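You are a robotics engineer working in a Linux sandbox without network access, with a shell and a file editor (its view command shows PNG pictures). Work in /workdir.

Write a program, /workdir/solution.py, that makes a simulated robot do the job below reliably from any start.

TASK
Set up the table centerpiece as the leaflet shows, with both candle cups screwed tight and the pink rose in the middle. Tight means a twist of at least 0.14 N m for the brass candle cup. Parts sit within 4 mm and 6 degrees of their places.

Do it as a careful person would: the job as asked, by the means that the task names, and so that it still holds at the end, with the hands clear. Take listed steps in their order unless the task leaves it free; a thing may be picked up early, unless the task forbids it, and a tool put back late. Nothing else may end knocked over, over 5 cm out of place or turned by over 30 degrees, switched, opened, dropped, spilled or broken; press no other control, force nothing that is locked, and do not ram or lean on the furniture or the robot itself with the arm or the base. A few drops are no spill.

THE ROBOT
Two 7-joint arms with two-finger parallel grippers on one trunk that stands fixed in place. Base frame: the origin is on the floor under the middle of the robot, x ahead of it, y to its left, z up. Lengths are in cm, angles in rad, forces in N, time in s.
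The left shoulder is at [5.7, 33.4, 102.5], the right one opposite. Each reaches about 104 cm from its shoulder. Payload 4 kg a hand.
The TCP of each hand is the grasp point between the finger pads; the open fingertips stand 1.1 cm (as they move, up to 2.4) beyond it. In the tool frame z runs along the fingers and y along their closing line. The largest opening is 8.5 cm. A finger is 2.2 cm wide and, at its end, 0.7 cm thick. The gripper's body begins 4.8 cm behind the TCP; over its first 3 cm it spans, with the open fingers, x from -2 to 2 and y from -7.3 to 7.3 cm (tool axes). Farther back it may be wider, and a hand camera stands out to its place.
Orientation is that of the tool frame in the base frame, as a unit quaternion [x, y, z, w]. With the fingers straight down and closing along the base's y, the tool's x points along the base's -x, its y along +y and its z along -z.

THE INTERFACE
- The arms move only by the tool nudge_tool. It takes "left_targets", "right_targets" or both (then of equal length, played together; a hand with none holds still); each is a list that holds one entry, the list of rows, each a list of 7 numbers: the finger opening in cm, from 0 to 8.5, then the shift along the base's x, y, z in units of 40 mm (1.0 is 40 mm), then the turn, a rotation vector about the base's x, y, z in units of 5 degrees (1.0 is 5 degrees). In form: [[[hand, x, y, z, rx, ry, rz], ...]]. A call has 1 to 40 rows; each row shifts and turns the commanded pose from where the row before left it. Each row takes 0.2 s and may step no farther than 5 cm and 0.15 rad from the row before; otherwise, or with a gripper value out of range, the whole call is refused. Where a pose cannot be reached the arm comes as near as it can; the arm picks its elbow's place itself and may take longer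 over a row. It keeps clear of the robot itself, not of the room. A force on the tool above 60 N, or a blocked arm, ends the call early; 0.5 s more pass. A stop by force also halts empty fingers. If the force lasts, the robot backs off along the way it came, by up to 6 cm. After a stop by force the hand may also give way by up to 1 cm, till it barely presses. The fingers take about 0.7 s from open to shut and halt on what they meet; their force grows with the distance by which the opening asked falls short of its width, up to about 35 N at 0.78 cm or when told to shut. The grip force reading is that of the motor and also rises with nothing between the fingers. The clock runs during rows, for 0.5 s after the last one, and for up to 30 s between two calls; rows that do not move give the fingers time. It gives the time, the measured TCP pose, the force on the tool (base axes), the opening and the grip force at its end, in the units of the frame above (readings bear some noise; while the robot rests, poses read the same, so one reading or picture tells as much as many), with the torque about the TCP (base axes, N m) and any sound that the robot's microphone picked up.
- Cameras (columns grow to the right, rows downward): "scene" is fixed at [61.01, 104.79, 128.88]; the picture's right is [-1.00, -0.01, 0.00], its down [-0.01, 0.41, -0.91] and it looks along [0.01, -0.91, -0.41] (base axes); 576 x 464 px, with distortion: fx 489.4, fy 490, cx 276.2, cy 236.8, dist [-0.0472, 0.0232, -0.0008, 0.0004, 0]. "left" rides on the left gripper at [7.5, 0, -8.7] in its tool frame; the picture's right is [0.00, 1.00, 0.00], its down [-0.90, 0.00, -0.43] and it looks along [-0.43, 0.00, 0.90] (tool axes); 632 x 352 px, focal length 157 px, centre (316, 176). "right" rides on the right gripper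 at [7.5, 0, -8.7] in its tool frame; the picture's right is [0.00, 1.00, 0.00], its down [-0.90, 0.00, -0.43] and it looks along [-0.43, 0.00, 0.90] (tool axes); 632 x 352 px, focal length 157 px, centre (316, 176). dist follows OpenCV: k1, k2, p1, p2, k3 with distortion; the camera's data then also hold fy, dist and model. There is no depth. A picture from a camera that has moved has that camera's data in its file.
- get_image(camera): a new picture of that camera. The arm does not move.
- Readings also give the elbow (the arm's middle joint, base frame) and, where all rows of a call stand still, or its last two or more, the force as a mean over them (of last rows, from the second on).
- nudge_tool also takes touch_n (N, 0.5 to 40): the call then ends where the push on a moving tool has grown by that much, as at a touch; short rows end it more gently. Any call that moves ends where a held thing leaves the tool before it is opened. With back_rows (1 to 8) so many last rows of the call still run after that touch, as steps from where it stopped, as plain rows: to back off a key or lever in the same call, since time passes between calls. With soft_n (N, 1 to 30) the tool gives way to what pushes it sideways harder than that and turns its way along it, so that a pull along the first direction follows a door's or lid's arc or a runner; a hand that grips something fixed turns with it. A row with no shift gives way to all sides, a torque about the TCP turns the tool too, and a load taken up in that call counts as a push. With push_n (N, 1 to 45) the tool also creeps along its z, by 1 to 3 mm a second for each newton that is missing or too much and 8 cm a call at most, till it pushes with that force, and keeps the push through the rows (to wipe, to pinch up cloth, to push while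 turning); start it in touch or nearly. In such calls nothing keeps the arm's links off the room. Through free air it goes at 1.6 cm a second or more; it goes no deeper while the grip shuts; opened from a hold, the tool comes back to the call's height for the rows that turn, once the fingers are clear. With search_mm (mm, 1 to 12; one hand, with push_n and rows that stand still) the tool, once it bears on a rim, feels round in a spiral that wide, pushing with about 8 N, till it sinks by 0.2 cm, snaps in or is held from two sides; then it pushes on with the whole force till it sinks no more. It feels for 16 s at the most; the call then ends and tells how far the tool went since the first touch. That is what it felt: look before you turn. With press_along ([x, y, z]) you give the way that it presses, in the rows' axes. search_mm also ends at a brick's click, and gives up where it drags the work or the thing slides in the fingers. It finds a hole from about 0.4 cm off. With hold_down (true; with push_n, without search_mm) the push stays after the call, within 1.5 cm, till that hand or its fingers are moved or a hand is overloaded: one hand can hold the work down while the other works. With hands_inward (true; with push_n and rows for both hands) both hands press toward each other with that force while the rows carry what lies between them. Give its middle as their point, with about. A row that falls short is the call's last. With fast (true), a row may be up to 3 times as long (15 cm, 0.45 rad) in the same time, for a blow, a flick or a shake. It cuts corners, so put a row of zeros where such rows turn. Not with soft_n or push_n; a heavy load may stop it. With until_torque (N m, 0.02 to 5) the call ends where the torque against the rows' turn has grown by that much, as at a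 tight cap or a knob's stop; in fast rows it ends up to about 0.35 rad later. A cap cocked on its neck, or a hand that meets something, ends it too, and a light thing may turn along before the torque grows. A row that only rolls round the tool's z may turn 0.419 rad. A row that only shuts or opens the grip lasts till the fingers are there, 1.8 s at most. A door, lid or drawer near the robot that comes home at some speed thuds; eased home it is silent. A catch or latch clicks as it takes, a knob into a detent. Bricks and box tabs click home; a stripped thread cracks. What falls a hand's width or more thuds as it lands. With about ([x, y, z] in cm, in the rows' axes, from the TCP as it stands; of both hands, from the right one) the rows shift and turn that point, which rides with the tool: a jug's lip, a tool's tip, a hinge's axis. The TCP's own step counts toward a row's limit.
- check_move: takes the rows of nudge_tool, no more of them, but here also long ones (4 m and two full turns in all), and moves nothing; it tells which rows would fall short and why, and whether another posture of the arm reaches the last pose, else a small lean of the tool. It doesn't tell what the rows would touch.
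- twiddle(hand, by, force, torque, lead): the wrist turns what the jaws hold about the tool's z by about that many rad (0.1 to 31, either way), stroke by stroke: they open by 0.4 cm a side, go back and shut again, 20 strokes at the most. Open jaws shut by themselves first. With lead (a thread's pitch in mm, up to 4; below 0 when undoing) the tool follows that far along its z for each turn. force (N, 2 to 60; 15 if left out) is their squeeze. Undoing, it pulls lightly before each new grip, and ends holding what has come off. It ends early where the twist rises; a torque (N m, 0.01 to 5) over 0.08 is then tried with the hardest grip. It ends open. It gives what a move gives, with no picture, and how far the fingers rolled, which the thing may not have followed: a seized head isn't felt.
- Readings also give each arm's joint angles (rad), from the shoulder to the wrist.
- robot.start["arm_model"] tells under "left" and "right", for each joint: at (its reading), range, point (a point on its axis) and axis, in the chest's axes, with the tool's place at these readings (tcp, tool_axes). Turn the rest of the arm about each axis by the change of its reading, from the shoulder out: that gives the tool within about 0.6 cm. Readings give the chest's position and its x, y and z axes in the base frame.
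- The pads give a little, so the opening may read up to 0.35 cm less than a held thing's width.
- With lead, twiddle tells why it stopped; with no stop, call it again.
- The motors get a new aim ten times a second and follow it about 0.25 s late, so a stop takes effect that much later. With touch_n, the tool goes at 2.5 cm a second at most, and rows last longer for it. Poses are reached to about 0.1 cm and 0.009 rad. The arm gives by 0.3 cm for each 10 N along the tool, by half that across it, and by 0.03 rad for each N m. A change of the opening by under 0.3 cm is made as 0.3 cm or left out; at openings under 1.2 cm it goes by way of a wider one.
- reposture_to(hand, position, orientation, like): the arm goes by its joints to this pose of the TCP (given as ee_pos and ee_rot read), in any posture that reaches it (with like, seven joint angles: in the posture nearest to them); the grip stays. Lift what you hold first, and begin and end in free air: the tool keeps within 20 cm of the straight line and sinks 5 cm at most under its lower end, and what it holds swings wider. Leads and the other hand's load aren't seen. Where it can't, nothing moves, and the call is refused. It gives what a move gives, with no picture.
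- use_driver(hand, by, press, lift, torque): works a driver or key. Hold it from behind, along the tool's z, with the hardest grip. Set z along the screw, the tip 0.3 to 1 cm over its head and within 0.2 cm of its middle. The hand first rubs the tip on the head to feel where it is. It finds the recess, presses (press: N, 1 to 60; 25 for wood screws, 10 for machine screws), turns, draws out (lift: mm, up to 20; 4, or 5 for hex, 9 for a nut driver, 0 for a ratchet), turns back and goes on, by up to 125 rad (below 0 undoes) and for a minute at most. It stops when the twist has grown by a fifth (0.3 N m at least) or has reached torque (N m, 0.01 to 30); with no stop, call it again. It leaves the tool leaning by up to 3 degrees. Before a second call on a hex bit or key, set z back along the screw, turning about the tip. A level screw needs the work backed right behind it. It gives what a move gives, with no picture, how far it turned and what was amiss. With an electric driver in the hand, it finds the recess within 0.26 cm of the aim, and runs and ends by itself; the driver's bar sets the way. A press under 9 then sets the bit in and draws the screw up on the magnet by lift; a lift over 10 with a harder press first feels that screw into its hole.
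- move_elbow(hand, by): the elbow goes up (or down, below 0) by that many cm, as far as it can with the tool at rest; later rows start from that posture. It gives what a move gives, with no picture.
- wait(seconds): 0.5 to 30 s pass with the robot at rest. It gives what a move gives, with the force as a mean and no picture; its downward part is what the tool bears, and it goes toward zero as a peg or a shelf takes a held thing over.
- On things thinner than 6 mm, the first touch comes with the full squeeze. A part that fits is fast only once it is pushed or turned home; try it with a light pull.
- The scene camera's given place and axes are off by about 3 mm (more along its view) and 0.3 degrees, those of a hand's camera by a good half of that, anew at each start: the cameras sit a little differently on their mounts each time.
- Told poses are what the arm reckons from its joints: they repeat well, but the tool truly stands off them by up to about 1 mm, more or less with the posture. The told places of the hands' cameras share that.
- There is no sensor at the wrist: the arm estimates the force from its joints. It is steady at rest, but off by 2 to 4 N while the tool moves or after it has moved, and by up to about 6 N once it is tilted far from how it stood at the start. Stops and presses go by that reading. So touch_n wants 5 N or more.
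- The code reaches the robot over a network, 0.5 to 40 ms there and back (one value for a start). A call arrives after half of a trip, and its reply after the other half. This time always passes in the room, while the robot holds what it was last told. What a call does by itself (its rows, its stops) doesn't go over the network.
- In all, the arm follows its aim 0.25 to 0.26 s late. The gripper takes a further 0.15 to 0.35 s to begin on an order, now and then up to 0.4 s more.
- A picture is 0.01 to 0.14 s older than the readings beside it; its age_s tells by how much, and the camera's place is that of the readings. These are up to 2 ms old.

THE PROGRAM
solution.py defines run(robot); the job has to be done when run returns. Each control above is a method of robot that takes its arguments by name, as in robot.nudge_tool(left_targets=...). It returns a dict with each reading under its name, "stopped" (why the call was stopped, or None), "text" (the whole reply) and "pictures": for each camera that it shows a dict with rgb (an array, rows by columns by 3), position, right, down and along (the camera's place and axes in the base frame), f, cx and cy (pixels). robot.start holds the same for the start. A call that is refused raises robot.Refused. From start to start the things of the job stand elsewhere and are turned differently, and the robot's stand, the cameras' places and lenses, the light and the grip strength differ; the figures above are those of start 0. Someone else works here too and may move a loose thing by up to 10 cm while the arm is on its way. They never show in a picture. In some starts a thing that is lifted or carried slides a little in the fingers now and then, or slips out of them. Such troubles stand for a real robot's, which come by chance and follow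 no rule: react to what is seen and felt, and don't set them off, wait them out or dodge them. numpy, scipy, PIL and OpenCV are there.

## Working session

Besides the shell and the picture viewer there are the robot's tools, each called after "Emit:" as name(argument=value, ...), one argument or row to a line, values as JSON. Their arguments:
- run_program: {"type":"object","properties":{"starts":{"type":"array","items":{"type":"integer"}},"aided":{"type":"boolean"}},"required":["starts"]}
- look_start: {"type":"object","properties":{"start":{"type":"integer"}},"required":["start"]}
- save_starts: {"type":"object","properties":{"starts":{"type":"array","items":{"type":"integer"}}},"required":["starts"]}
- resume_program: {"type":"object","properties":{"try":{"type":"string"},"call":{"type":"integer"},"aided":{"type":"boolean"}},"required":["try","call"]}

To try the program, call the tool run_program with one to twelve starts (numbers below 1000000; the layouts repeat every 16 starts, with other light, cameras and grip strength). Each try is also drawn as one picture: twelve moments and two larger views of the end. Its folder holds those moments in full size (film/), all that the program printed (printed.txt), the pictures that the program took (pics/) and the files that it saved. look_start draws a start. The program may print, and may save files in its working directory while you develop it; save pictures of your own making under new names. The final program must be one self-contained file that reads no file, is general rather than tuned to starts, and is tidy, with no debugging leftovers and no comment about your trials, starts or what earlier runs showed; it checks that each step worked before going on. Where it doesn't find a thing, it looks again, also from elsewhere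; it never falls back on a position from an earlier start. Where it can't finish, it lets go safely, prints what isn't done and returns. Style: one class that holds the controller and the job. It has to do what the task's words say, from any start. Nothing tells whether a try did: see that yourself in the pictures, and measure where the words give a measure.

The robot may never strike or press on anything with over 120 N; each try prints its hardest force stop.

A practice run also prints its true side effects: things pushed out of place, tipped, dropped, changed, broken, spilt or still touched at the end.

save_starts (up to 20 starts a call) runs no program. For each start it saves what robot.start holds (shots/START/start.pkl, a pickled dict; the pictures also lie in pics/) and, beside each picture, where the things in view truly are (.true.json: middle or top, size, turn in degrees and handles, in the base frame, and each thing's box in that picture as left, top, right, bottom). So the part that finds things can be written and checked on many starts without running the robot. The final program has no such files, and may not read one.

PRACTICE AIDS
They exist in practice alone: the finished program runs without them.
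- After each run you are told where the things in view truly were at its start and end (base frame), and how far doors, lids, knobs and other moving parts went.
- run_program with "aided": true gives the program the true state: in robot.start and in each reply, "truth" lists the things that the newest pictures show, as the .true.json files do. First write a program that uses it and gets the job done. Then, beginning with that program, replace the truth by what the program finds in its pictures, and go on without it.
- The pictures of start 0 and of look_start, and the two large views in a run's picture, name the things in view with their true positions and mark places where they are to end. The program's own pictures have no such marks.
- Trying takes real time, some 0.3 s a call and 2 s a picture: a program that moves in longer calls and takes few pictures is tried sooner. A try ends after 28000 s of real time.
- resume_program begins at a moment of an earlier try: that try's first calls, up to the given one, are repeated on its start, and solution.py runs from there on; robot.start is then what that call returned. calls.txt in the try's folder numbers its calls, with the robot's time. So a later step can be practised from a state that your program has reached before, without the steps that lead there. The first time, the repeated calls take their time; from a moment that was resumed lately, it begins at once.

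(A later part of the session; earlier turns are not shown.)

```bash
cd /workdir && cat src/c_job.py | sed -n 760,1040p
```

```text
        self.move(hand, [shift(z=4) @ self.tcp(hand)], stride=0.8)
        self.move(hand, [shift(z=9) @ grasp], stride=1.5)

    def route_for_held(self, wish=None):
        """The best route for the held part as it sits now: to the base, or else to a bare patch of the table."""
        hand, part = self.held.hand, self.held.part
        tool = np.linalg.inv(self.held.hold)
        arcs = (180, 120, 90, 60, 30) if part.kind == "cup" else (0,)
        ways = [Record(tool=tool, arc=np.radians(arc), cost=120 / max(arc, 1)) for arc in arcs]
        spots = [] if self.held.aside or self.held.failures > 1 else self.open_spots(part)

        def choices():
            if wish and wish.spot is not None:
                yield [(self.place_of(part.kind, wish.spot), wish.spot)]
            yield [(self.place_of(part.kind, spot), spot) for spot in spots]
            # Where the fingertips would reach the table first, the part is let go a little above it.
            for gap in (0, 0.25, 0.7, 2):
                if wish and wish.spot is None:
                    yield [(shift(z=gap) @ wish.target, None)]
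                for tip, height in RESTS[part.kind]:
                    yield self.free_places(part, tip, height + gap, 30)

        for targets in choices():
            found = [(route.cost + ways[group].cost, route) for target, spot in targets
                     for group, route in self.set_routes(hand, part.kind, ways, target, spot).items()]
            if found:
                return min(found, key=lambda pair: pair[0])[1]
        raise RuntimeError(f"there is no place within reach for the held {part.kind}")

    def tool_over(self, target, like):
        """The tool pose, close to another, that puts the held part in a target pose whatever its own turn."""
        pose = like @ self.held.hold
        tilt = np.cross(pose[:3, Z], target[:3, Z])
        pose = spin(unit(tilt) * np.arctan2(length(tilt), pose[:3, Z] @ target[:3, Z])) @ pose
        pose[:3, 3] = target[:3, 3]
        return pose @ np.linalg.inv(self.held.hold)

    def let_go(self, hand, part):
        self.held = None
        self.grip(hand, STEPS[part.kind].opening)
        back = self.tcp(hand) @ shift(z=-6)
        self.move(hand, [back], stride=1.2)
        self.move(hand, [shift(z=5) @ back])

    def put_aside(self, route):
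        hand, part = self.held.hand, self.held.part
        self.travel(route)
        self.move(hand, [self.tool_over(shift(z=2) @ route.target, route.keys[1])], stride=1, touch_n=8)
        self.move(hand, [self.tool_over(shift(z=-0.05) @ route.target, route.keys[1])], stride=0.2, touch_n=5)
        self.let_go(hand, part)
        self.loose.append(part)

    def over(self, route, height, aside=(0, 0, 0), lean=0.0):
        """The tool pose that puts the held part's foot at a height over the table, leaning ahead, above its seat."""
        foot = (self.base.pose @ shift(route.spot, 0, height))[:3, 3] + aside
        ahead = unit(route.keys[1][:3, Z] * [1, 1, 0])
        return self.tool_over(along(foot, np.tan(np.radians(lean)) * ahead + [0, 0, 1]), route.keys[1])

    def foot_height(self):
        return self.held.part.pose[Z, 3] - self.base.pose[Z, 3]

    def lower(self, route, aside, force=7):
        """Lowers the held part gently till it bears."""
        step = STEPS[self.held.part.kind]
        self.move(route.hand, [self.over(route, step.entry + 0.5, aside)], stride=0.4, touch_n=9)
        self.move(route.hand, [self.over(route, step.home - 0.6, aside)], stride=0.15, touch_n=force)

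    def lower_cup(self, route):
        """The drop onto the thread is too small to be seen, so the stud's top is felt first, beside the bore."""
        hand, step = route.hand, STEPS["cup"]
        beside = 0.75 * unit(route.keys[1][:3, Y] * [1, 1, 0])
        self.move(hand, [self.over(route, step.entry + rise, beside) for rise in (0.7, -1)], stride=0.15, touch_n=9)
        felt = shift(z=step.entry - self.foot_height()) @ self.held.part.pose
        self.held.hold = np.linalg.inv(self.tcp(hand)) @ felt
        self.move(hand, [self.over(route, step.entry + 0.5, beside)], stride=0.4)
        self.lower(route, np.zeros(3), force=9)
        # A cup that has caught part way down needs a firmer push; one that stays on top has to feel for the stud.
        if self.foot_height() >= step.sunk - 0.15:
            self.move(hand, [self.over(route, step.home - 0.9)], stride=0.15, touch_n=15)
        if self.foot_height() >= step.sunk:
            self.call("nudge_tool", **{hand + "_targets": [[[0] * 7] * 2]}, push_n=9, search_mm=6,
                      press_along=[0, 0, -1])
            if "sank" not in (self.state["stopped"] or ""):
                self.move(hand, [self.over(route, step.entry + 1)], stride=0.3)

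    def lower_rose(self, route, aside, cameras):
        """A rose that topples onto the rim kicks its foot aside, so it is leant toward the rim while it is held."""
        hand, step = route.hand, STEPS["rose"]
        depth = step.home + self.short_of_home("rose", np.linalg.inv(self.held.hold))
        self.move(hand, [self.over(route, step.entry + 0.5, aside)], stride=0.4, touch_n=9)
        keys = [self.over(route, step.entry - 1, aside), self.over(route, depth + 1.5)]
        if not self.move(hand, keys, stride=0.3, touch_n=6):
            foot = self.tube_offset(route.spot, cameras) + 0.05 * unit(route.keys[1][:3, Z] * [1, 1, 0])
            self.move(hand, [self.over(route, depth + 0.7, foot, SET_LEAN)], stride=0.2, touch_n=6)
            self.move(hand, [self.over(route, depth + 0.1, foot, SET_LEAN)], stride=0.1, touch_n=6)

    def insert(self, route, cameras):
        """Lowers the held part into its seat, trying round about where it lands on the rim."""
        hand, kind = self.held.hand, self.held.part.kind
        step = STEPS[kind]
        self.gauge(cameras, with_base=True)
        self.move(hand, [self.over(route, step.entry + 3)], stride=1, touch_n=9)
        # A cup that has felt for its stud in vain may have dragged the base, so that calls for a new look instead.
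        further = [np.zeros(3), *ring(step.miss, 0, 6)[[0, 3, 1, 4, 2, 5]]] if step.miss else []
        for aside in [np.zeros(3), *further]:
            for _ in range(3):
                self.move(hand, [self.over(route, step.entry + 1.2, aside)], stride=0.6, touch_n=9)
                if not self.gauge(cameras):
                    break
            if kind == "cup":
                self.lower_cup(route)
            elif kind == "rose":
                self.lower_rose(route, aside, cameras)
            else:
                self.lower(route, aside)
            if self.foot_height() < step.sunk:
                return
            self.move(hand, [shift(z=step.entry + 2 - self.foot_height()) @ self.tcp(hand)], stride=0.5)
        self.held.failures += 1
        self.move(hand, [self.over(route, step.entry + 6)], stride=1)
        raise RuntimeError(f"the {kind} does not go into its place")

    def mount(self, route):
        hand, part = self.held.hand, self.held.part
        self.travel(route)
        cameras = [hand, "scene"] + ([OTHER[hand]] if self.watch(route) else [])
        self.insert(route, cameras)
        self.held, self.mounted[part.kind, route.spot] = None, part
        part.turns, part.done = 0.0, part.kind != "cup"
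        try:
            if not part.done:
                self.screw(hand, part, route.arc)
        finally:
            self.let_go(hand, part)
        if not self.sits(part.kind, route.spot, [self.view(camera) for camera in cameras]):
            raise RuntimeError(f"the {part.kind} was not seen in its place")

    def screw(self, hand, cup, arc):
        """Turns a cup down its stud stroke by stroke, till a tight twist no longer turns it, time after time."""
        start, axis, first, miss = self.tcp(hand), cup.pose[:3, 3], cup.turns, np.zeros(3)
        # Fingers that rub on the cup's dish would turn it back, so the later holds are a little higher.
        higher = shift(z=0.15) @ start
        least_width = max(self.state[hand + "_width"] - 0.3, STEPS["cup"].widths[0])

        def angle():
            change = self.tcp(hand)[:3, :3] @ start[:3, :3].T
            return arc / 2 + wrap(np.arctan2(change[X, Y], change[X, X]) - arc / 2)

        def stroke(end, **guards):
            begin = angle()
            angles = np.linspace(begin, end, int(abs(end - begin) / 0.105) + 2)[1:]
            poses = shift(*axis) @ turn(Z, -angles) @ shift(*-axis) @ start
            # The joints lag one way on a stroke and the other way back, so only half of the last miss is made good.
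            stopped = self.move(hand, shift(*miss / 2) @ poses, sweep=0.14, **guards)
            miss[:] = 0 if stopped else (self.tcp(hand) - poses[-1])[:3, 3]
            cup.turns += max(angle() - begin, 0) / (2 * np.pi)
            if self.state[hand + "_ft_force"][Z] > 12 or self.state[hand + "_width"] < least_width:
                raise RuntimeError("the fingers have lost their place on the cup")
            return stopped

        stalls = late_stops = 0
        for _ in range(int(4 * np.pi * THREAD_TURNS / arc) + 50):
            before = angle()
            seating = cup.turns + (arc - before) / (2 * np.pi) > THREAD_TURNS - 0.1
            stopped = stroke(arc, until_torque=TIGHT if seating else 0.6)
            # The friction of the joints also sets off a stop now and then, but only once the hand has turned.
            stalls = stalls + 1 if stopped and angle() < before + 0.05 else 0
            # In a weak grip a tight cup slips a little before each stop.
            late_stops += stopped and cup.turns > THREAD_TURNS
            room = angle() < arc - 0.15
            firm = room and (stalls >= (3 if cup.turns > THREAD_TURNS - 0.1 else 6) or late_stops >= 7)
            if firm or cup.turns > first + THREAD_TURNS + 1:
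                # The hand springs back after a stop, so the last twist is a plain one.
                stroke(min(angle() + 0.15, arc))
                # A cup that never felt firm gets a second hold.
                cup.done = firm or first > 0
                return
            if not room:
                self.grip(hand, STEPS["cup"].opening - 0.6)
                start = higher
                stroke(0)
                self.grip(hand, 0)
        raise RuntimeError("the cup does not turn down its stud")

    def tighten(self, spot):
        """Takes a new hold of a cup that sits on its stud, and goes on screwing it down."""
        cup, ways = self.mounted["cup", spot], grasps("cup")
        highest = shift(z=THREAD_DEPTH) @ self.place_of("cup", spot)
        found = [(route.cost + ways[group].cost, route) for hand in HANDS
                 for group, route in self.set_routes(hand, "cup", ways, highest, spot, [cup]).items()]
        if not found:
            raise RuntimeError("the cup on its stud is out of reach")
        route = min(found, key=lambda pair: pair[0])[1]
        self.prepare(route)
        self.move(route.hand, [route.keys[1]], stride=0.5, touch_n=9)
        try:
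            self.grip(route.hand, 0)
            self.screw(route.hand, cup, route.arc)
        finally:
            self.let_go(route.hand, cup)

    def missing(self):
        """The places that are not done yet, in the leaflet's order."""
        done = [key for key, part in self.mounted.items() if part.done]
        return [(kind, spot) for kind, step in STEPS.items() for spot in step.places if (kind, spot) not in done]

    def advance(self):
        """Works on one part; tells whether that is done now, with no doubt about which of its ends is up."""
        wish = None
        if not self.held:
            # What is on the base but not right yet is seen to before anything else comes.
            kind, spot = min(self.missing(), key=lambda key: key not in self.mounted)
            seated = self.mounted.get((kind, spot))
            if seated and kind == "cup":
                self.tighten(spot)
                return seated.done
            plan = self.choose(kind, [seated] if seated else self.loose)
            self.pick(plan)
            wish = plan.set
        self.rest(OTHER[self.held.hand])
        part, route = self.held.part, self.route_for_held(wish)
        (self.put_aside if route.spot is None else self.mount)(route)
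        return route.spot is not None and part.done and not part.doubtful

    def give_up(self):
        """Sets down what a hand still holds on a bare patch of the table, and draws both hands back."""
        for _ in range(3):
            with suppress(RuntimeError, self.robot.Refused):
                if self.held:
                    self.held.aside = True
                    self.put_aside(self.route_for_held())
        for hand in HANDS:
            with suppress(RuntimeError, self.robot.Refused):
                self.rest(hand)
        left = ", ".join(f"the {kind} at {spot:+.1f} cm" for kind, spot in self.missing())
        print(f"Not done, counted from the middle of the base: {left or 'the last check'}.")
        if self.held:
            print(f"The {self.held.hand} hand still holds a {self.held.part.kind}, for want of a safe place for it.")

    def work(self):
        """Mounts part after part, and looks the table over at first, after each detour or setback, and at the end."""
        rounds, known = 0, False
        while rounds < MOST_ROUNDS and self.streak < MOST_IN_A_ROW:
            rounds += 1
            try:
                if not known and not self.survey():
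                    self.survey()
                if not self.missing():
                    print("The centerpiece is set up.")
                    return
                if self.advance():
                    known, self.streak = bool(self.missing()), 0
                    continue
            except (RuntimeError, self.robot.Refused) as trouble:
                print(f"Setback: {trouble}.")
            known, self.streak = False, self.streak + 1
        self.give_up()


def run(robot):
    Centerpiece(robot).work()
```

```bash
cd /workdir && cat src/a_geometry.py; ls dev; cat dev/trace.py; cat mk.sh
```

```text
"""Sets up the table centerpiece in the leaflet's order: cups, tubes, candles, roses.

Lengths are in cm. A pose is a 4 x 4 matrix, and most helpers take whole stacks of them.
"""
import itertools
from contextlib import suppress
from copy import copy
from types import SimpleNamespace as Record

import cv2
import numpy as np
from scipy import ndimage
from scipy.spatial.transform import Rotation

X, Y, Z = 0, 1, 2
HANDS = ("left", "right")
OTHER = {"left": "right", "right": "left"}

# ---------------------------------------------------------------- poses


def turn(axis, angle):
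    """The rotation about a coordinate axis."""
    angle = np.asarray(angle, float)
    pose = np.tile(np.eye(4), angle.shape + (1, 1))
    i, j = (axis + 1) % 3, (axis + 2) % 3
    pose[..., i, i] = pose[..., j, j] = np.cos(angle)
    pose[..., j, i] = np.sin(angle)
    pose[..., i, j] = -np.sin(angle)
    return pose


def shift(x=0.0, y=0.0, z=0.0):
    offset = np.stack(np.broadcast_arrays(x, y, z), -1)
    pose = np.tile(np.eye(4), offset.shape[:-1] + (1, 1))
    pose[..., :3, 3] = offset
    return pose


def spin(vector):
    """The rotation that a rotation vector stands for."""
    pose = np.tile(np.eye(4), vector.shape[:-1] + (1, 1))
    pose[..., :3, :3] = Rotation.from_rotvec(vector.reshape(-1, 3)).as_matrix().reshape(vector.shape + (3,))
    return pose


def place(pose, points):
    """Points given in the frame of a pose, in the frame that holds the pose."""
    return points @ pose[..., :3, :3].swapaxes(-1, -2) + pose[..., None, :3, 3]


def local(pose, points):
    return (points - pose[:3, 3]) @ pose[:3, :3]


def length(vectors):
    return np.linalg.norm(vectors, axis=-1)


def unit(vectors):
    return vectors / np.maximum(length(vectors), 1e-9)[..., None]


def wrap(angle):
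    return (angle + np.pi) % (2 * np.pi) - np.pi


def difference(start, end):
    """The shift and the rotation vector from one pose to another, in base axes."""
    change = end[..., :3, :3] @ start[..., :3, :3].swapaxes(-1, -2)
    vector = Rotation.from_matrix(change.reshape(-1, 3, 3)).as_rotvec().reshape(change.shape[:-1])
    return end[..., :3, 3] - start[..., :3, 3], vector


def between(start, end, stride=2.0, sweep=0.08):
    """Evenly spaced poses after start, up to end, along a new third last axis."""
    step, vector = difference(start, end)
    count = int(max(length(step).max() / stride, length(vector).max() / sweep)) + 1
    share = np.arange(1, count + 1)[:, None] / count
    poses = spin(vector[..., None, :] * share) @ start[..., None, :, :]
    poses[..., :3, 3] = start[..., None, :3, 3] + step[..., None, :] * share
    return poses


def through(keys, stride=2.0, sweep=0.08):
    """Evenly spaced poses along the straight lines through key poses."""
    keys = np.broadcast_arrays(*keys)
    legs = [between(a, b, stride, sweep) for a, b in zip(keys, keys[1:])]
    return np.concatenate([keys[0][..., None, :, :]] + legs, -3)


def aim(azimuth, lean):
    """A tool that leans from straight down toward an azimuth, with its camera on top."""
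    return turn(Z, azimuth) @ turn(Y, np.pi - lean) @ turn(Z, np.pi)


def along(foot, axis):
    """A pose at foot whose z is the given axis."""
    axis = unit(np.asarray(axis, float))
    return shift(*foot) @ turn(Z, np.arctan2(axis[Y], axis[X])) @ turn(Y, np.arccos(np.clip(axis[Z], -1, 1)))


# ---------------------------------------------------------------- the robot's arms

SHOULDER = {"left": np.array([6.0, 33.0, 102.5]), "right": np.array([6.0, -33.0, 102.5])}
UPPER_ARM, FOREARM, HAND_LENGTH = 42.08, 31.43, 30.95
LINKS = ((0, 0), (0, 0), (1.18, 0), (0, UPPER_ARM), (-1.28, 0), (0, FOREARM), (0, 0))
SIDE = {"left": 1, "right": -1}
JOINT_SIGN = {"left": np.array([-1, 1, 1, 1, 1, 1, 1]), "right": np.array([1, 1, -1, 1, -1, 1, -1])}
JOINT_LOW = np.array([-3.054, -2.199, -3.054, 0.035, -3.054, -2.042, -3.054])
JOINT_HIGH = np.array([3.054, 2.199, 3.054, 2.53, 3.054, 2.042, 3.054])
LINK_RADIUS = 5.3
REACH = 72.3


def forward(hand, joints):
    """The frames of the seven joints and of the TCP."""
    angles = joints * JOINT_SIGN[hand]
    frame, frames = shift(*SHOULDER[hand]), []
    for i, (aside, link) in enumerate(LINKS):
        frame = frame @ shift(y=aside * SIDE[hand], z=link) @ turn(Y if i % 2 else Z, angles[..., i])
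        frames.append(frame)
    return frames + [frame @ shift(z=HAND_LENGTH) @ turn(Z, np.pi)]


def inverse(hand, pose, swivel, flip):
    """Rough joint angles for a pose; swivel swings the elbow outward from on top, flip (+-1) bends the wrist."""
    reach = wrist_offset(hand, pose)
    bend = np.arccos(np.clip((length(reach) ** 2 - UPPER_ARM ** 2 - FOREARM ** 2) / (2 * UPPER_ARM * FOREARM), -1, 1))
    heading = np.arctan2(reach[..., Y], reach[..., X])
    upper = (turn(Z, heading) @ turn(Y, np.arccos(unit(reach)[..., Z])) @ turn(Z, -swivel * SIDE[hand])
             @ turn(Y, -np.arctan2(FOREARM * np.sin(bend), UPPER_ARM + FOREARM * np.cos(bend))))
    wrist = (upper @ turn(Y, bend)).swapaxes(-1, -2)[..., :3, :3] @ (pose @ turn(Z, np.pi))[..., :3, :3]

    def euler(m, sign):
        return (np.arctan2(sign * m[..., Y, Z], sign * m[..., X, Z]), sign * np.arccos(np.clip(m[..., Z, Z], -1, 1)),
                np.arctan2(sign * m[..., Z, Y], -sign * m[..., Z, X]))

    ahead = np.where(upper[..., X, Z] * np.cos(heading) + upper[..., Y, Z] * np.sin(heading) < 0, -1, 1)
    return np.stack(np.broadcast_arrays(*euler(upper, ahead), bend, *euler(wrist, flip)), -1) * JOINT_SIGN[hand]


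def follow(hand, joints, path):
    """The joint angles along a path, for an arm that always moves its joints least."""
    track = []
    for k in range(path.shape[-3]):
        for _ in range(2):
            frames = forward(hand, joints)
            axes = np.stack([f[..., :3, Y if i % 2 else Z] for i, f in enumerate(frames[:7])], -2)
            arms = np.stack([frames[7][..., :3, 3] - f[..., :3, 3] for f in frames[:7]], -2)
            rates = np.concatenate([np.cross(axes, arms) / 100, axes], -1) * JOINT_SIGN[hand][:, None]
            step, vector = difference(frames[7], path[..., k, :, :])
            error = np.concatenate([step / 100, vector], -1)[..., None]
            change = rates @ np.linalg.solve(rates.swapaxes(-1, -2) @ rates + 1e-5 * np.eye(6), error)
            joints = joints + np.clip(change[..., 0], -0.3, 0.3)
        track.append(joints)
    return np.stack(track, -2)


def joint_room(joints):
    """How far the joints are from their limits, the least of them."""
    return np.minimum(joints - JOINT_LOW, JOINT_HIGH - joints).min(-1)


def fingertip(opening):
    """How far the fingertips stand beyond the TCP."""
    return np.sqrt(5.75 ** 2 - (opening / 2 - 0.57) ** 2) - 3.3


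def hand_balls(opening):
    """Balls (x, y, z, radius) that cover a hand, in its tool frame."""
    gap, tip, wide = opening / 2, fingertip(opening), opening / 8.5
    finger = [(x, gap + 0.4, tip - back, 0.45) for x in (-0.68, 0.68) for back in (0.42, 1.3, 2.2, 3.1)]
    finger += [(0, gap + 1.2, tip - 4.3, 1.35), (0, gap + 1.9, tip - 5.5, 1.4),
               (0, 3.4 + 2.3 * wide, -4.8 - 1.9 * wide, 1.45), (0, 4.2 + 0.8 * wide, -6.4 - 2.2 * wide, 1.5),
               (0, 1 + gap / 2, tip / 2 - 6.7, 1.8)]
    body = [(0, 0, -10, 3.9), (0, 0, -13, 3.9), (7.6, 0, -9.4, 2.1), (5.5, 0, -12.5, 1.8), (-4.6, 0, -9.8, 2.4),
            (-4.6, 0, -11.5, 2.4), (6, 2, -18.5, 3), (6, -2, -18.5, 3)]
    body += [(x, y, -7.4, 1.5) for x in (-2.1, 2.1) for y in (-0.9, 0.9)]
    body += [(0, 0, z, 4.7) for z in (-17.5, -21.5, -26)]
    return np.array(finger + [(x, -y, z, r) for x, y, z, r in finger] + body)


def carried(pose, balls):
    """Balls that ride on a pose."""
    centres = place(pose, balls[:, :3])
    return np.concatenate([centres, np.broadcast_to(balls[:, 3:], centres.shape[:-1] + (1,))], -1)


def link_balls(frames):
    """Balls that cover an arm from the middle of its upper arm to its wrist."""
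    upper = np.array([(0, 0, z, LINK_RADIUS) for z in np.linspace(UPPER_ARM / 2, UPPER_ARM, 4)])
    lower = np.array([(0, 0, z, LINK_RADIUS) for z in np.linspace(FOREARM / 5, FOREARM, 5)])
    return np.concatenate([carried(frames[2], upper), carried(frames[4], lower)], -2)


def arm_balls(hand, joints, balls):
    frames = forward(hand, joints)
    return np.concatenate([carried(frames[7], balls), link_balls(frames)], -2)


def wrist_offset(hand, pose):
    return pose[..., :3, 3] - HAND_LENGTH * pose[..., :3, Z] - SHOULDER[hand]


def raised(hand, pose, level):
    """A pose lifted to a level, and drawn toward the shoulder as far as the arm's reach demands."""
    if level < pose[Z, 3] + 0.1:
        return pose
    pose = shift(z=level - pose[Z, 3]) @ pose
    offset = wrist_offset(hand, pose)
    excess = max(length(offset[:2]) - np.sqrt(max(REACH ** 2 - offset[Z] ** 2, 0)) + 0.5, 0)
    return shift(*-excess * unit(offset[:2])) @ pose


# ---------------------------------------------------------------- solids


def block(pose, half):
    return Record(pose=pose, half=np.array(half, float))


def drum(pose, radius, low, high):
    return Record(pose=pose @ shift(z=(low + high) / 2), half=np.array([radius, (high - low) / 2]))


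def distance(solid, points):
    """From points to the surface of a block or drum, below zero inside it."""
    offsets = np.abs(local(solid.pose, points))
    if len(solid.half) == 2:
        offsets = np.stack([np.hypot(offsets[..., X], offsets[..., Y]), offsets[..., Z]], -1)
    offsets = offsets - solid.half
    return length(np.maximum(offsets, 0)) + np.minimum(offsets.max(-1), 0)


def clearance(balls, solids):
    """The least gap between each set of balls and the solids."""
    gaps = np.full(balls.shape[:-1], 99.0)
    for solid in solids:
        near = length(balls[..., :3] - solid.pose[:3, 3]) < length(solid.half) + 10
        gaps[near] = np.minimum(gaps[near], distance(solid, balls[near][:, :3]) - balls[near][:, 3])
    return gaps.min(-1)


def arm_solids(hand, joints):
    """Solids that cover a whole arm."""
    frames = forward(hand, joints)
    return [drum(frames[2], LINK_RADIUS, -5, UPPER_ARM + 5), drum(frames[4], LINK_RADIUS, -5, FOREARM + 5),
            drum(frames[7], 4.8, -HAND_LENGTH - 5, -6), block(frames[7] @ shift(1.5, 0, -14), (8.5, 4.5, 7.5)),
            block(frames[7] @ shift(z=-4), (2, 7.3, 6.4))]
cam.py
cupyaw.py
d1.py
d2.py
d3.py
d4.py
d5.py
drop.py
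drops.py
ed.py
ev.py
ev.sh
ex0.py
ex1.py
ex2.py
ex20.py
ex21.py
ex22.py
ex23.py
ex24.py
ex25.py
ex3.py
ex4.py
ex5.py
ex6.py
ex7.py
ex8.py
ex9.py
fin.py
final_v1.py
final_v2.py
final_v3.py
final_v4.py
final_v5.py
gst.py
hook_tighten.py
iktest.py
kin.py
l10.py
lay.py
leans.py
lg.sh
lib.py
mc.py
mc2.py
mc3.py
mc4.py
mc5.py
mkres.py
mkset.py
mont.py
par.sh
room.py
scr.py
seat.py
survey.py
sv.py
t1.py
t10.py
t11.py
t12.py
t13.py
t14.py
t15.py
t16.py
t17.py
t18.py
t19.py
t2.py
t20.py
t21.py
t3.py
t30.py
t31.py
t32.py
t33.py
t34.py
t35.py
t36.py
t37.py
t38.py
t39.py
t4.py
t40.py
t5.py
t6.py
t6s.py
t7.py
t8.py
t9.py
t_geo.py
top.py
towel.py
trace.py
tries.py
walls.py


# ================= development tracer (not part of the final program)
import pickle as _pk, time as _tm, traceback as _tb, functools as _ft
np.set_printoptions(precision=2, suppress=True, linewidth=200)
_NAMES={'cup':'cup','tube':'tube','candle':'taper','rose':'silk','base':'base','rack':'holder','leaflet':'leaf'}
_MID={'cup':1.85,'tube':4.4,'candle':7.5,'rose':8.8,'base':2.25,'rack':1.8,'leaflet':13.25}
_log=open('log.txt','w',buffering=1)
_G=Record(c=None,truth=None,n=0,calls=0,depth=0)
def L(*a):
    print('%6.1f #%d'%(_G.c.state['time'] if _G.c else 0,_G.calls),' '*_G.depth,*a,file=_log)
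def _err(t):
    T=[u for u in (_G.truth or []) if _NAMES[t.kind] in u['name']]
    c=place(t.pose,np.array([[0,0,_MID[t.kind]]]))[0]
    tilt=np.degrees(np.arccos(np.clip(t.pose[2,2],-1,1)))
    s='%s@%s t%.1f'%(t.kind,c,tilt)
    if T:
        u=min(T,key=lambda u:length(c-u['centre']))
        a=tilt-u.get('tilt',0) if t.kind in PARTS else (np.degrees(np.arctan2(t.pose[1,0],t.pose[0,0]))-u['yaw']+45)%90-45
        s+=' ERR%s %.1f'%(c-u['centre'],a)
    return s+' sup%.2f'%getattr(t,'support',-1)
class _Robot:
    def __init__(s,r): s.r=r; s.start=r.start; s.Refused=r.Refused
    def __getattr__(s,name):
        def f(**k):
            try: out=getattr(s.r,name)(**k)
            except s.Refused as e: L('REFUSED',name,str(e)[:80]); raise
            _G.calls+=1
            if out.get('time',0)>2600: raise TimeoutError('dev time limit')
            if out.get('truth') and name=='get_image':
                new={u['name']+str(np.round(u['centre'],-1)):u for u in out['truth']}
                _G.truth=(_G.truth if _G.stamp==_G.c.state['time'] and _G.truth else [])+list(out['truth']); _G.stamp=_G.c.state['time']
            if name=='get_image':
                _G.n+=1
                pic=out['pictures'][k['camera']]
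                _G.pics.append(dict(pic,cam=k['camera'],state={a:b for a,b in _G.c.state.items() if a not in('pictures','text','truth')},truth=out.get('truth'),n=_G.n))
                L('pic',_G.n,k['camera'])
            else:
                h=k.get('hand') or ('left' if 'left_targets' in k else 'right' if 'right_targets' in k else None)
                if h:
                    ex={a:b for a,b in k.items() if a in('touch_n','until_torque','push_n','search_mm','soft_n')}
                    rows=len(k[h+'_targets'][0]) if h+'_targets' in k else name
                    print('%6.1f #%d'%(out['time'],_G.calls),' '*_G.depth,'.',h[0],rows,ex or '',np.array(out[h+'_ee_pos']),'w%.2f'%out[h+'_width'],'F',np.array(out[h+'_ft_force']).round(1),'T',np.array(out[h+'_ft_torque']),(out['stopped'] or '')[:60],out.get('sound') or '',file=_log)
            return out
        return f
_G.stamp=None;_G.pics=[]
def _wrap(name,after=None,before=None):
    f=getattr(Centerpiece,name)
    @_ft.wraps(f)
    def g(self,*a,**k):
        L('>',name,before(self,*a,**k) if before else ''); _G.depth+=1; t=_tm.process_time()
        try: r=f(self,*a,**k)
        except Exception as e:
            _G.depth-=1; L('!',name,repr(e),after(self,None,*a,**k) if after and name in('sight','gauge') and (name=='sight' or self.held) else ''); raise
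        _G.depth-=1
        if after: L('<',name,after(self,r,*a,**k),'cpu%.1f'%(_tm.process_time()-t))
        return r
    setattr(Centerpiece,name,g)
def _way(w): return 'h%.1f t%.0f'%(place(w,np.array([[0,0,1.4]]))[0,2],np.degrees(np.arccos(np.clip(-w[2,2],-1,1))))
def _snap(self):
    _pk.dump(dict(F=self.furnishings,loose=self.loose,mounted=self.mounted,held=self.held,corr=self.corrections,table=self.table,n=_G.n,opening=self.opening,
        state={a:b for a,b in self.state.items() if a not in('pictures','text','truth')}),open('snap%04d.pkl'%_G.calls,'wb'))
    return ''
_wrap('survey',lambda s,r,*a,**k:str(r)+_snap(s)+''.join('\n        '+_err(t)+(' P' if getattr(t,'pink',0) else '')+' sc%.2f'%getattr(t,'score',0) for t in s.standing()))
_wrap('choose',lambda s,r,k,p:r and '%s %s -> %s %s c%.1f arc%.0f'%(r.pick.hand,_err(r.part),r.set.spot,_way(r.way.tool),r.cost,np.degrees(r.way.arc)),lambda s,k,p:k+_snap(s))
_wrap('sight',lambda s,r,p,*a,**k:_err(p),lambda s,*a,**k:_snap(s))
_rf=refine
def refine(things,*a,**k):
    r=_rf(things,*a,**k); thing=things[0]; _G.fit=Record(kind=thing.kind,pose=thing.pose,support=thing.support); _G.fit2=Record(kind=things[-1].kind,pose=things[-1].pose,support=things[-1].support); return r
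_wrap('tube_offset',lambda s,r,*a,**k:str(r)+' '+_err(_G.fit)+' | '+_err(_G.fit2),lambda s,*a,**k:_snap(s))
_wrap('sits',lambda s,r,kd,sp,*a,**k:str(r)+' '+_err(_G.fit)+(' RESET' if kd=='rose' and not s.mounted[kd,sp].done else ''),lambda s,*a,**k:_snap(s))
_wrap('gauge',lambda s,r,*a,**k:str(r)+' '+_err(s.held.part)+' '+_way(np.linalg.inv(s.held.hold))+' | '+_err(s.base),lambda s,*a,**k:_snap(s))
_wrap('watch',lambda s,r,*a,**k:r)
_wrap('route_for_held',lambda s,r,*a,**k:'%s c%.1f arc%.0f'%(r.spot,r.cost,np.degrees(r.arc)))
_wrap('screw',lambda s,r,h,c,a:'turns %.2f'%c.turns)
for _n in('pick','mount','put_aside','let_go','tighten','give_up'): _wrap(_n)
MOST_IN_A_ROW=5
def run(robot):
    _G.c=c=Centerpiece(_Robot(robot))
    try: c.work()
    except Exception: print(_tb.format_exc()[-900:])
    finally:
        _pk.dump(_G.pics,open('views.pkl','wb'))
        print('t=%.0f calls=%d'%(c.state['time'],_G.calls))
cd /workdir; if [ "$1" = final ]; then cat src/*.py > solution.py; else cat src/*.py dev/trace.py > solution.py; fi; python -m py_compile solution.py && echo ok
```

```bash
cd /workdir && ls runs/081_start343 && tail -40 runs/081_start343/calls.txt | cut -c1-260; ls runs/081_start343/pics | tail -12; cat dev/mkres.py; cat dev/leans.py
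```

```text
calls.txt
film
film.png
pics
printed.txt
solution.py
406 732.8 s nudge_tool
407 735.3 s nudge_tool
408 736.6 s nudge_tool
409 738.3 s nudge_tool
410 739.6 s nudge_tool
411 741.4 s nudge_tool
412 743.3 s reposture_to
413 745.2 s reposture_to
414 747.1 s reposture_to
415 749.2 s reposture_to
416 752.0 s nudge_tool
417 753.1 s nudge_tool
418 755.6 s reposture_to
419 757.9 s reposture_to
420 760.2 s reposture_to
421 762.6 s reposture_to
422 763.3 s nudge_tool
423 763.3 s get_image
424 763.3 s get_image
425 763.4 s get_image
426 765.9 s nudge_tool
427 767.2 s nudge_tool
428 767.2 s get_image
429 767.2 s get_image
430 767.3 s get_image
431 768.9 s nudge_tool
432 774.6 s nudge_tool
433 774.6 s get_image
434 774.7 s get_image
435 774.7 s get_image
436 776.6 s nudge_tool
437 778.5 s nudge_tool
438 780.0 s nudge_tool
439 781.8 s nudge_tool
440 782.7 s nudge_tool
441 782.7 s get_image
442 782.7 s get_image
443 782.8 s get_image
444 792.7 s nudge_tool
445 802.1 s nudge_tool
467_right.json
467_right.png
468_scene.json
468_scene.png
469_left.json
469_left.png
475_right.json
475_right.png
476_scene.json
476_scene.png
477_left.json
477_left.png
# mkres.py run call script [trace]: solution.py = src + the state of that run at that call + script
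import sys,glob,base64,pickle
r,k,script=sys.argv[1],int(sys.argv[2]),sys.argv[3]
f=[f for f in sorted(glob.glob('/workdir/runs/%s/snap*.pkl'%r)) if int(f[-8:-4])<=k][-1];print(f)
src=''.join(open(f).read() for f in sorted(glob.glob('/workdir/src/*.py')))
if len(sys.argv)>4: src+=open('/workdir/dev/trace.py').read()
src+='''
import pickle,base64
def revived(robot):
    S=pickle.loads(base64.b64decode(%r));c=Centerpiece(robot)
    c.furnishings,c.loose,c.mounted,c.held,c.corrections,c.opening=[S[x] for x in('F','loose','mounted','held','corr','opening')]
    c.table=S.get('table');c.surveys=1;c.calibrated=True;return c
'''%base64.b64encode(pickle.dumps({a:b for a,b in pickle.load(open(f,'rb')).items() if a!='bare'}))
open('/workdir/solution.py','w').write(src+open(script).read())
# rose leans in the surveys of a run without tracer: leans.py run snaprun
from lib import *
import json,re
d=run_dir(sys.argv[1]);fs=sorted(glob.glob(d+'/pics/*.png'),key=lambda f:int(os.path.basename(f).split('_')[0]))
s=''.join(os.path.basename(f).split('_')[1][0] for f in fs)
CAM=np.eye(4);CAM[:3,:3]=Rotation.from_matrix(np.array([[0,1,0],[-.9,0,-.43],[-.43,0,.9]]).T).as_matrix();CAM[:3,3]=[7.5,0,-8.7]
def view(f,c):
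    p=json.load(open(f[:-3]+'json'));p['rgb']=cv2.imread(f)[...,::-1];cam=f.split('_')[-1][:-4]
    T=shift(*p['position']);T[:3,:3]=np.stack([p[k] for k in('right','down','along')],1)
    b=carried(T@np.linalg.inv(CAM),hand_balls(4 if c.calibrated else 8.5)) if cam!='scene' else np.concatenate([arm_balls(h,c.hovering(h,REST[h]).track[0],hand_balls(4)) for h in HANDS])
    return make_view(cam,p,b,c.corrections[cam])
c=revive(sys.argv[2],9999);full=dict(c.mounted);c.calibrated=False;c.corrections={k:np.eye(4) for k in c.corrections};c.mounted={}
class C(Centerpiece):
    def sits(s,k,spot,v):
        import lib
        p=s.mounted[k,spot];p.done=False;r=super().sits(k,spot,v)
        if k=='rose':
            o=np.linalg.inv(s.place_of(k,spot))@p.pose;print('   rose',spot,r,'lean %.1f'%np.degrees(np.arccos(o[2,2])),'dir',unit(p.pose[:2,2]),'foot',(p.pose[:2,3]-s.place_of(k,spot)[:2,3]),'sup %.2f'%p.support)
        return r
c.__class__=C
for i,m in enumerate(re.finditer('r{4,5}l{6,8}s',s)):
    c.tour=lambda:[view(f,c) for f in fs[m.start():m.end()]]
    if i==1: continue
    if i: c.mounted=dict(full)
    print(i,c.survey(),flush=True)
```

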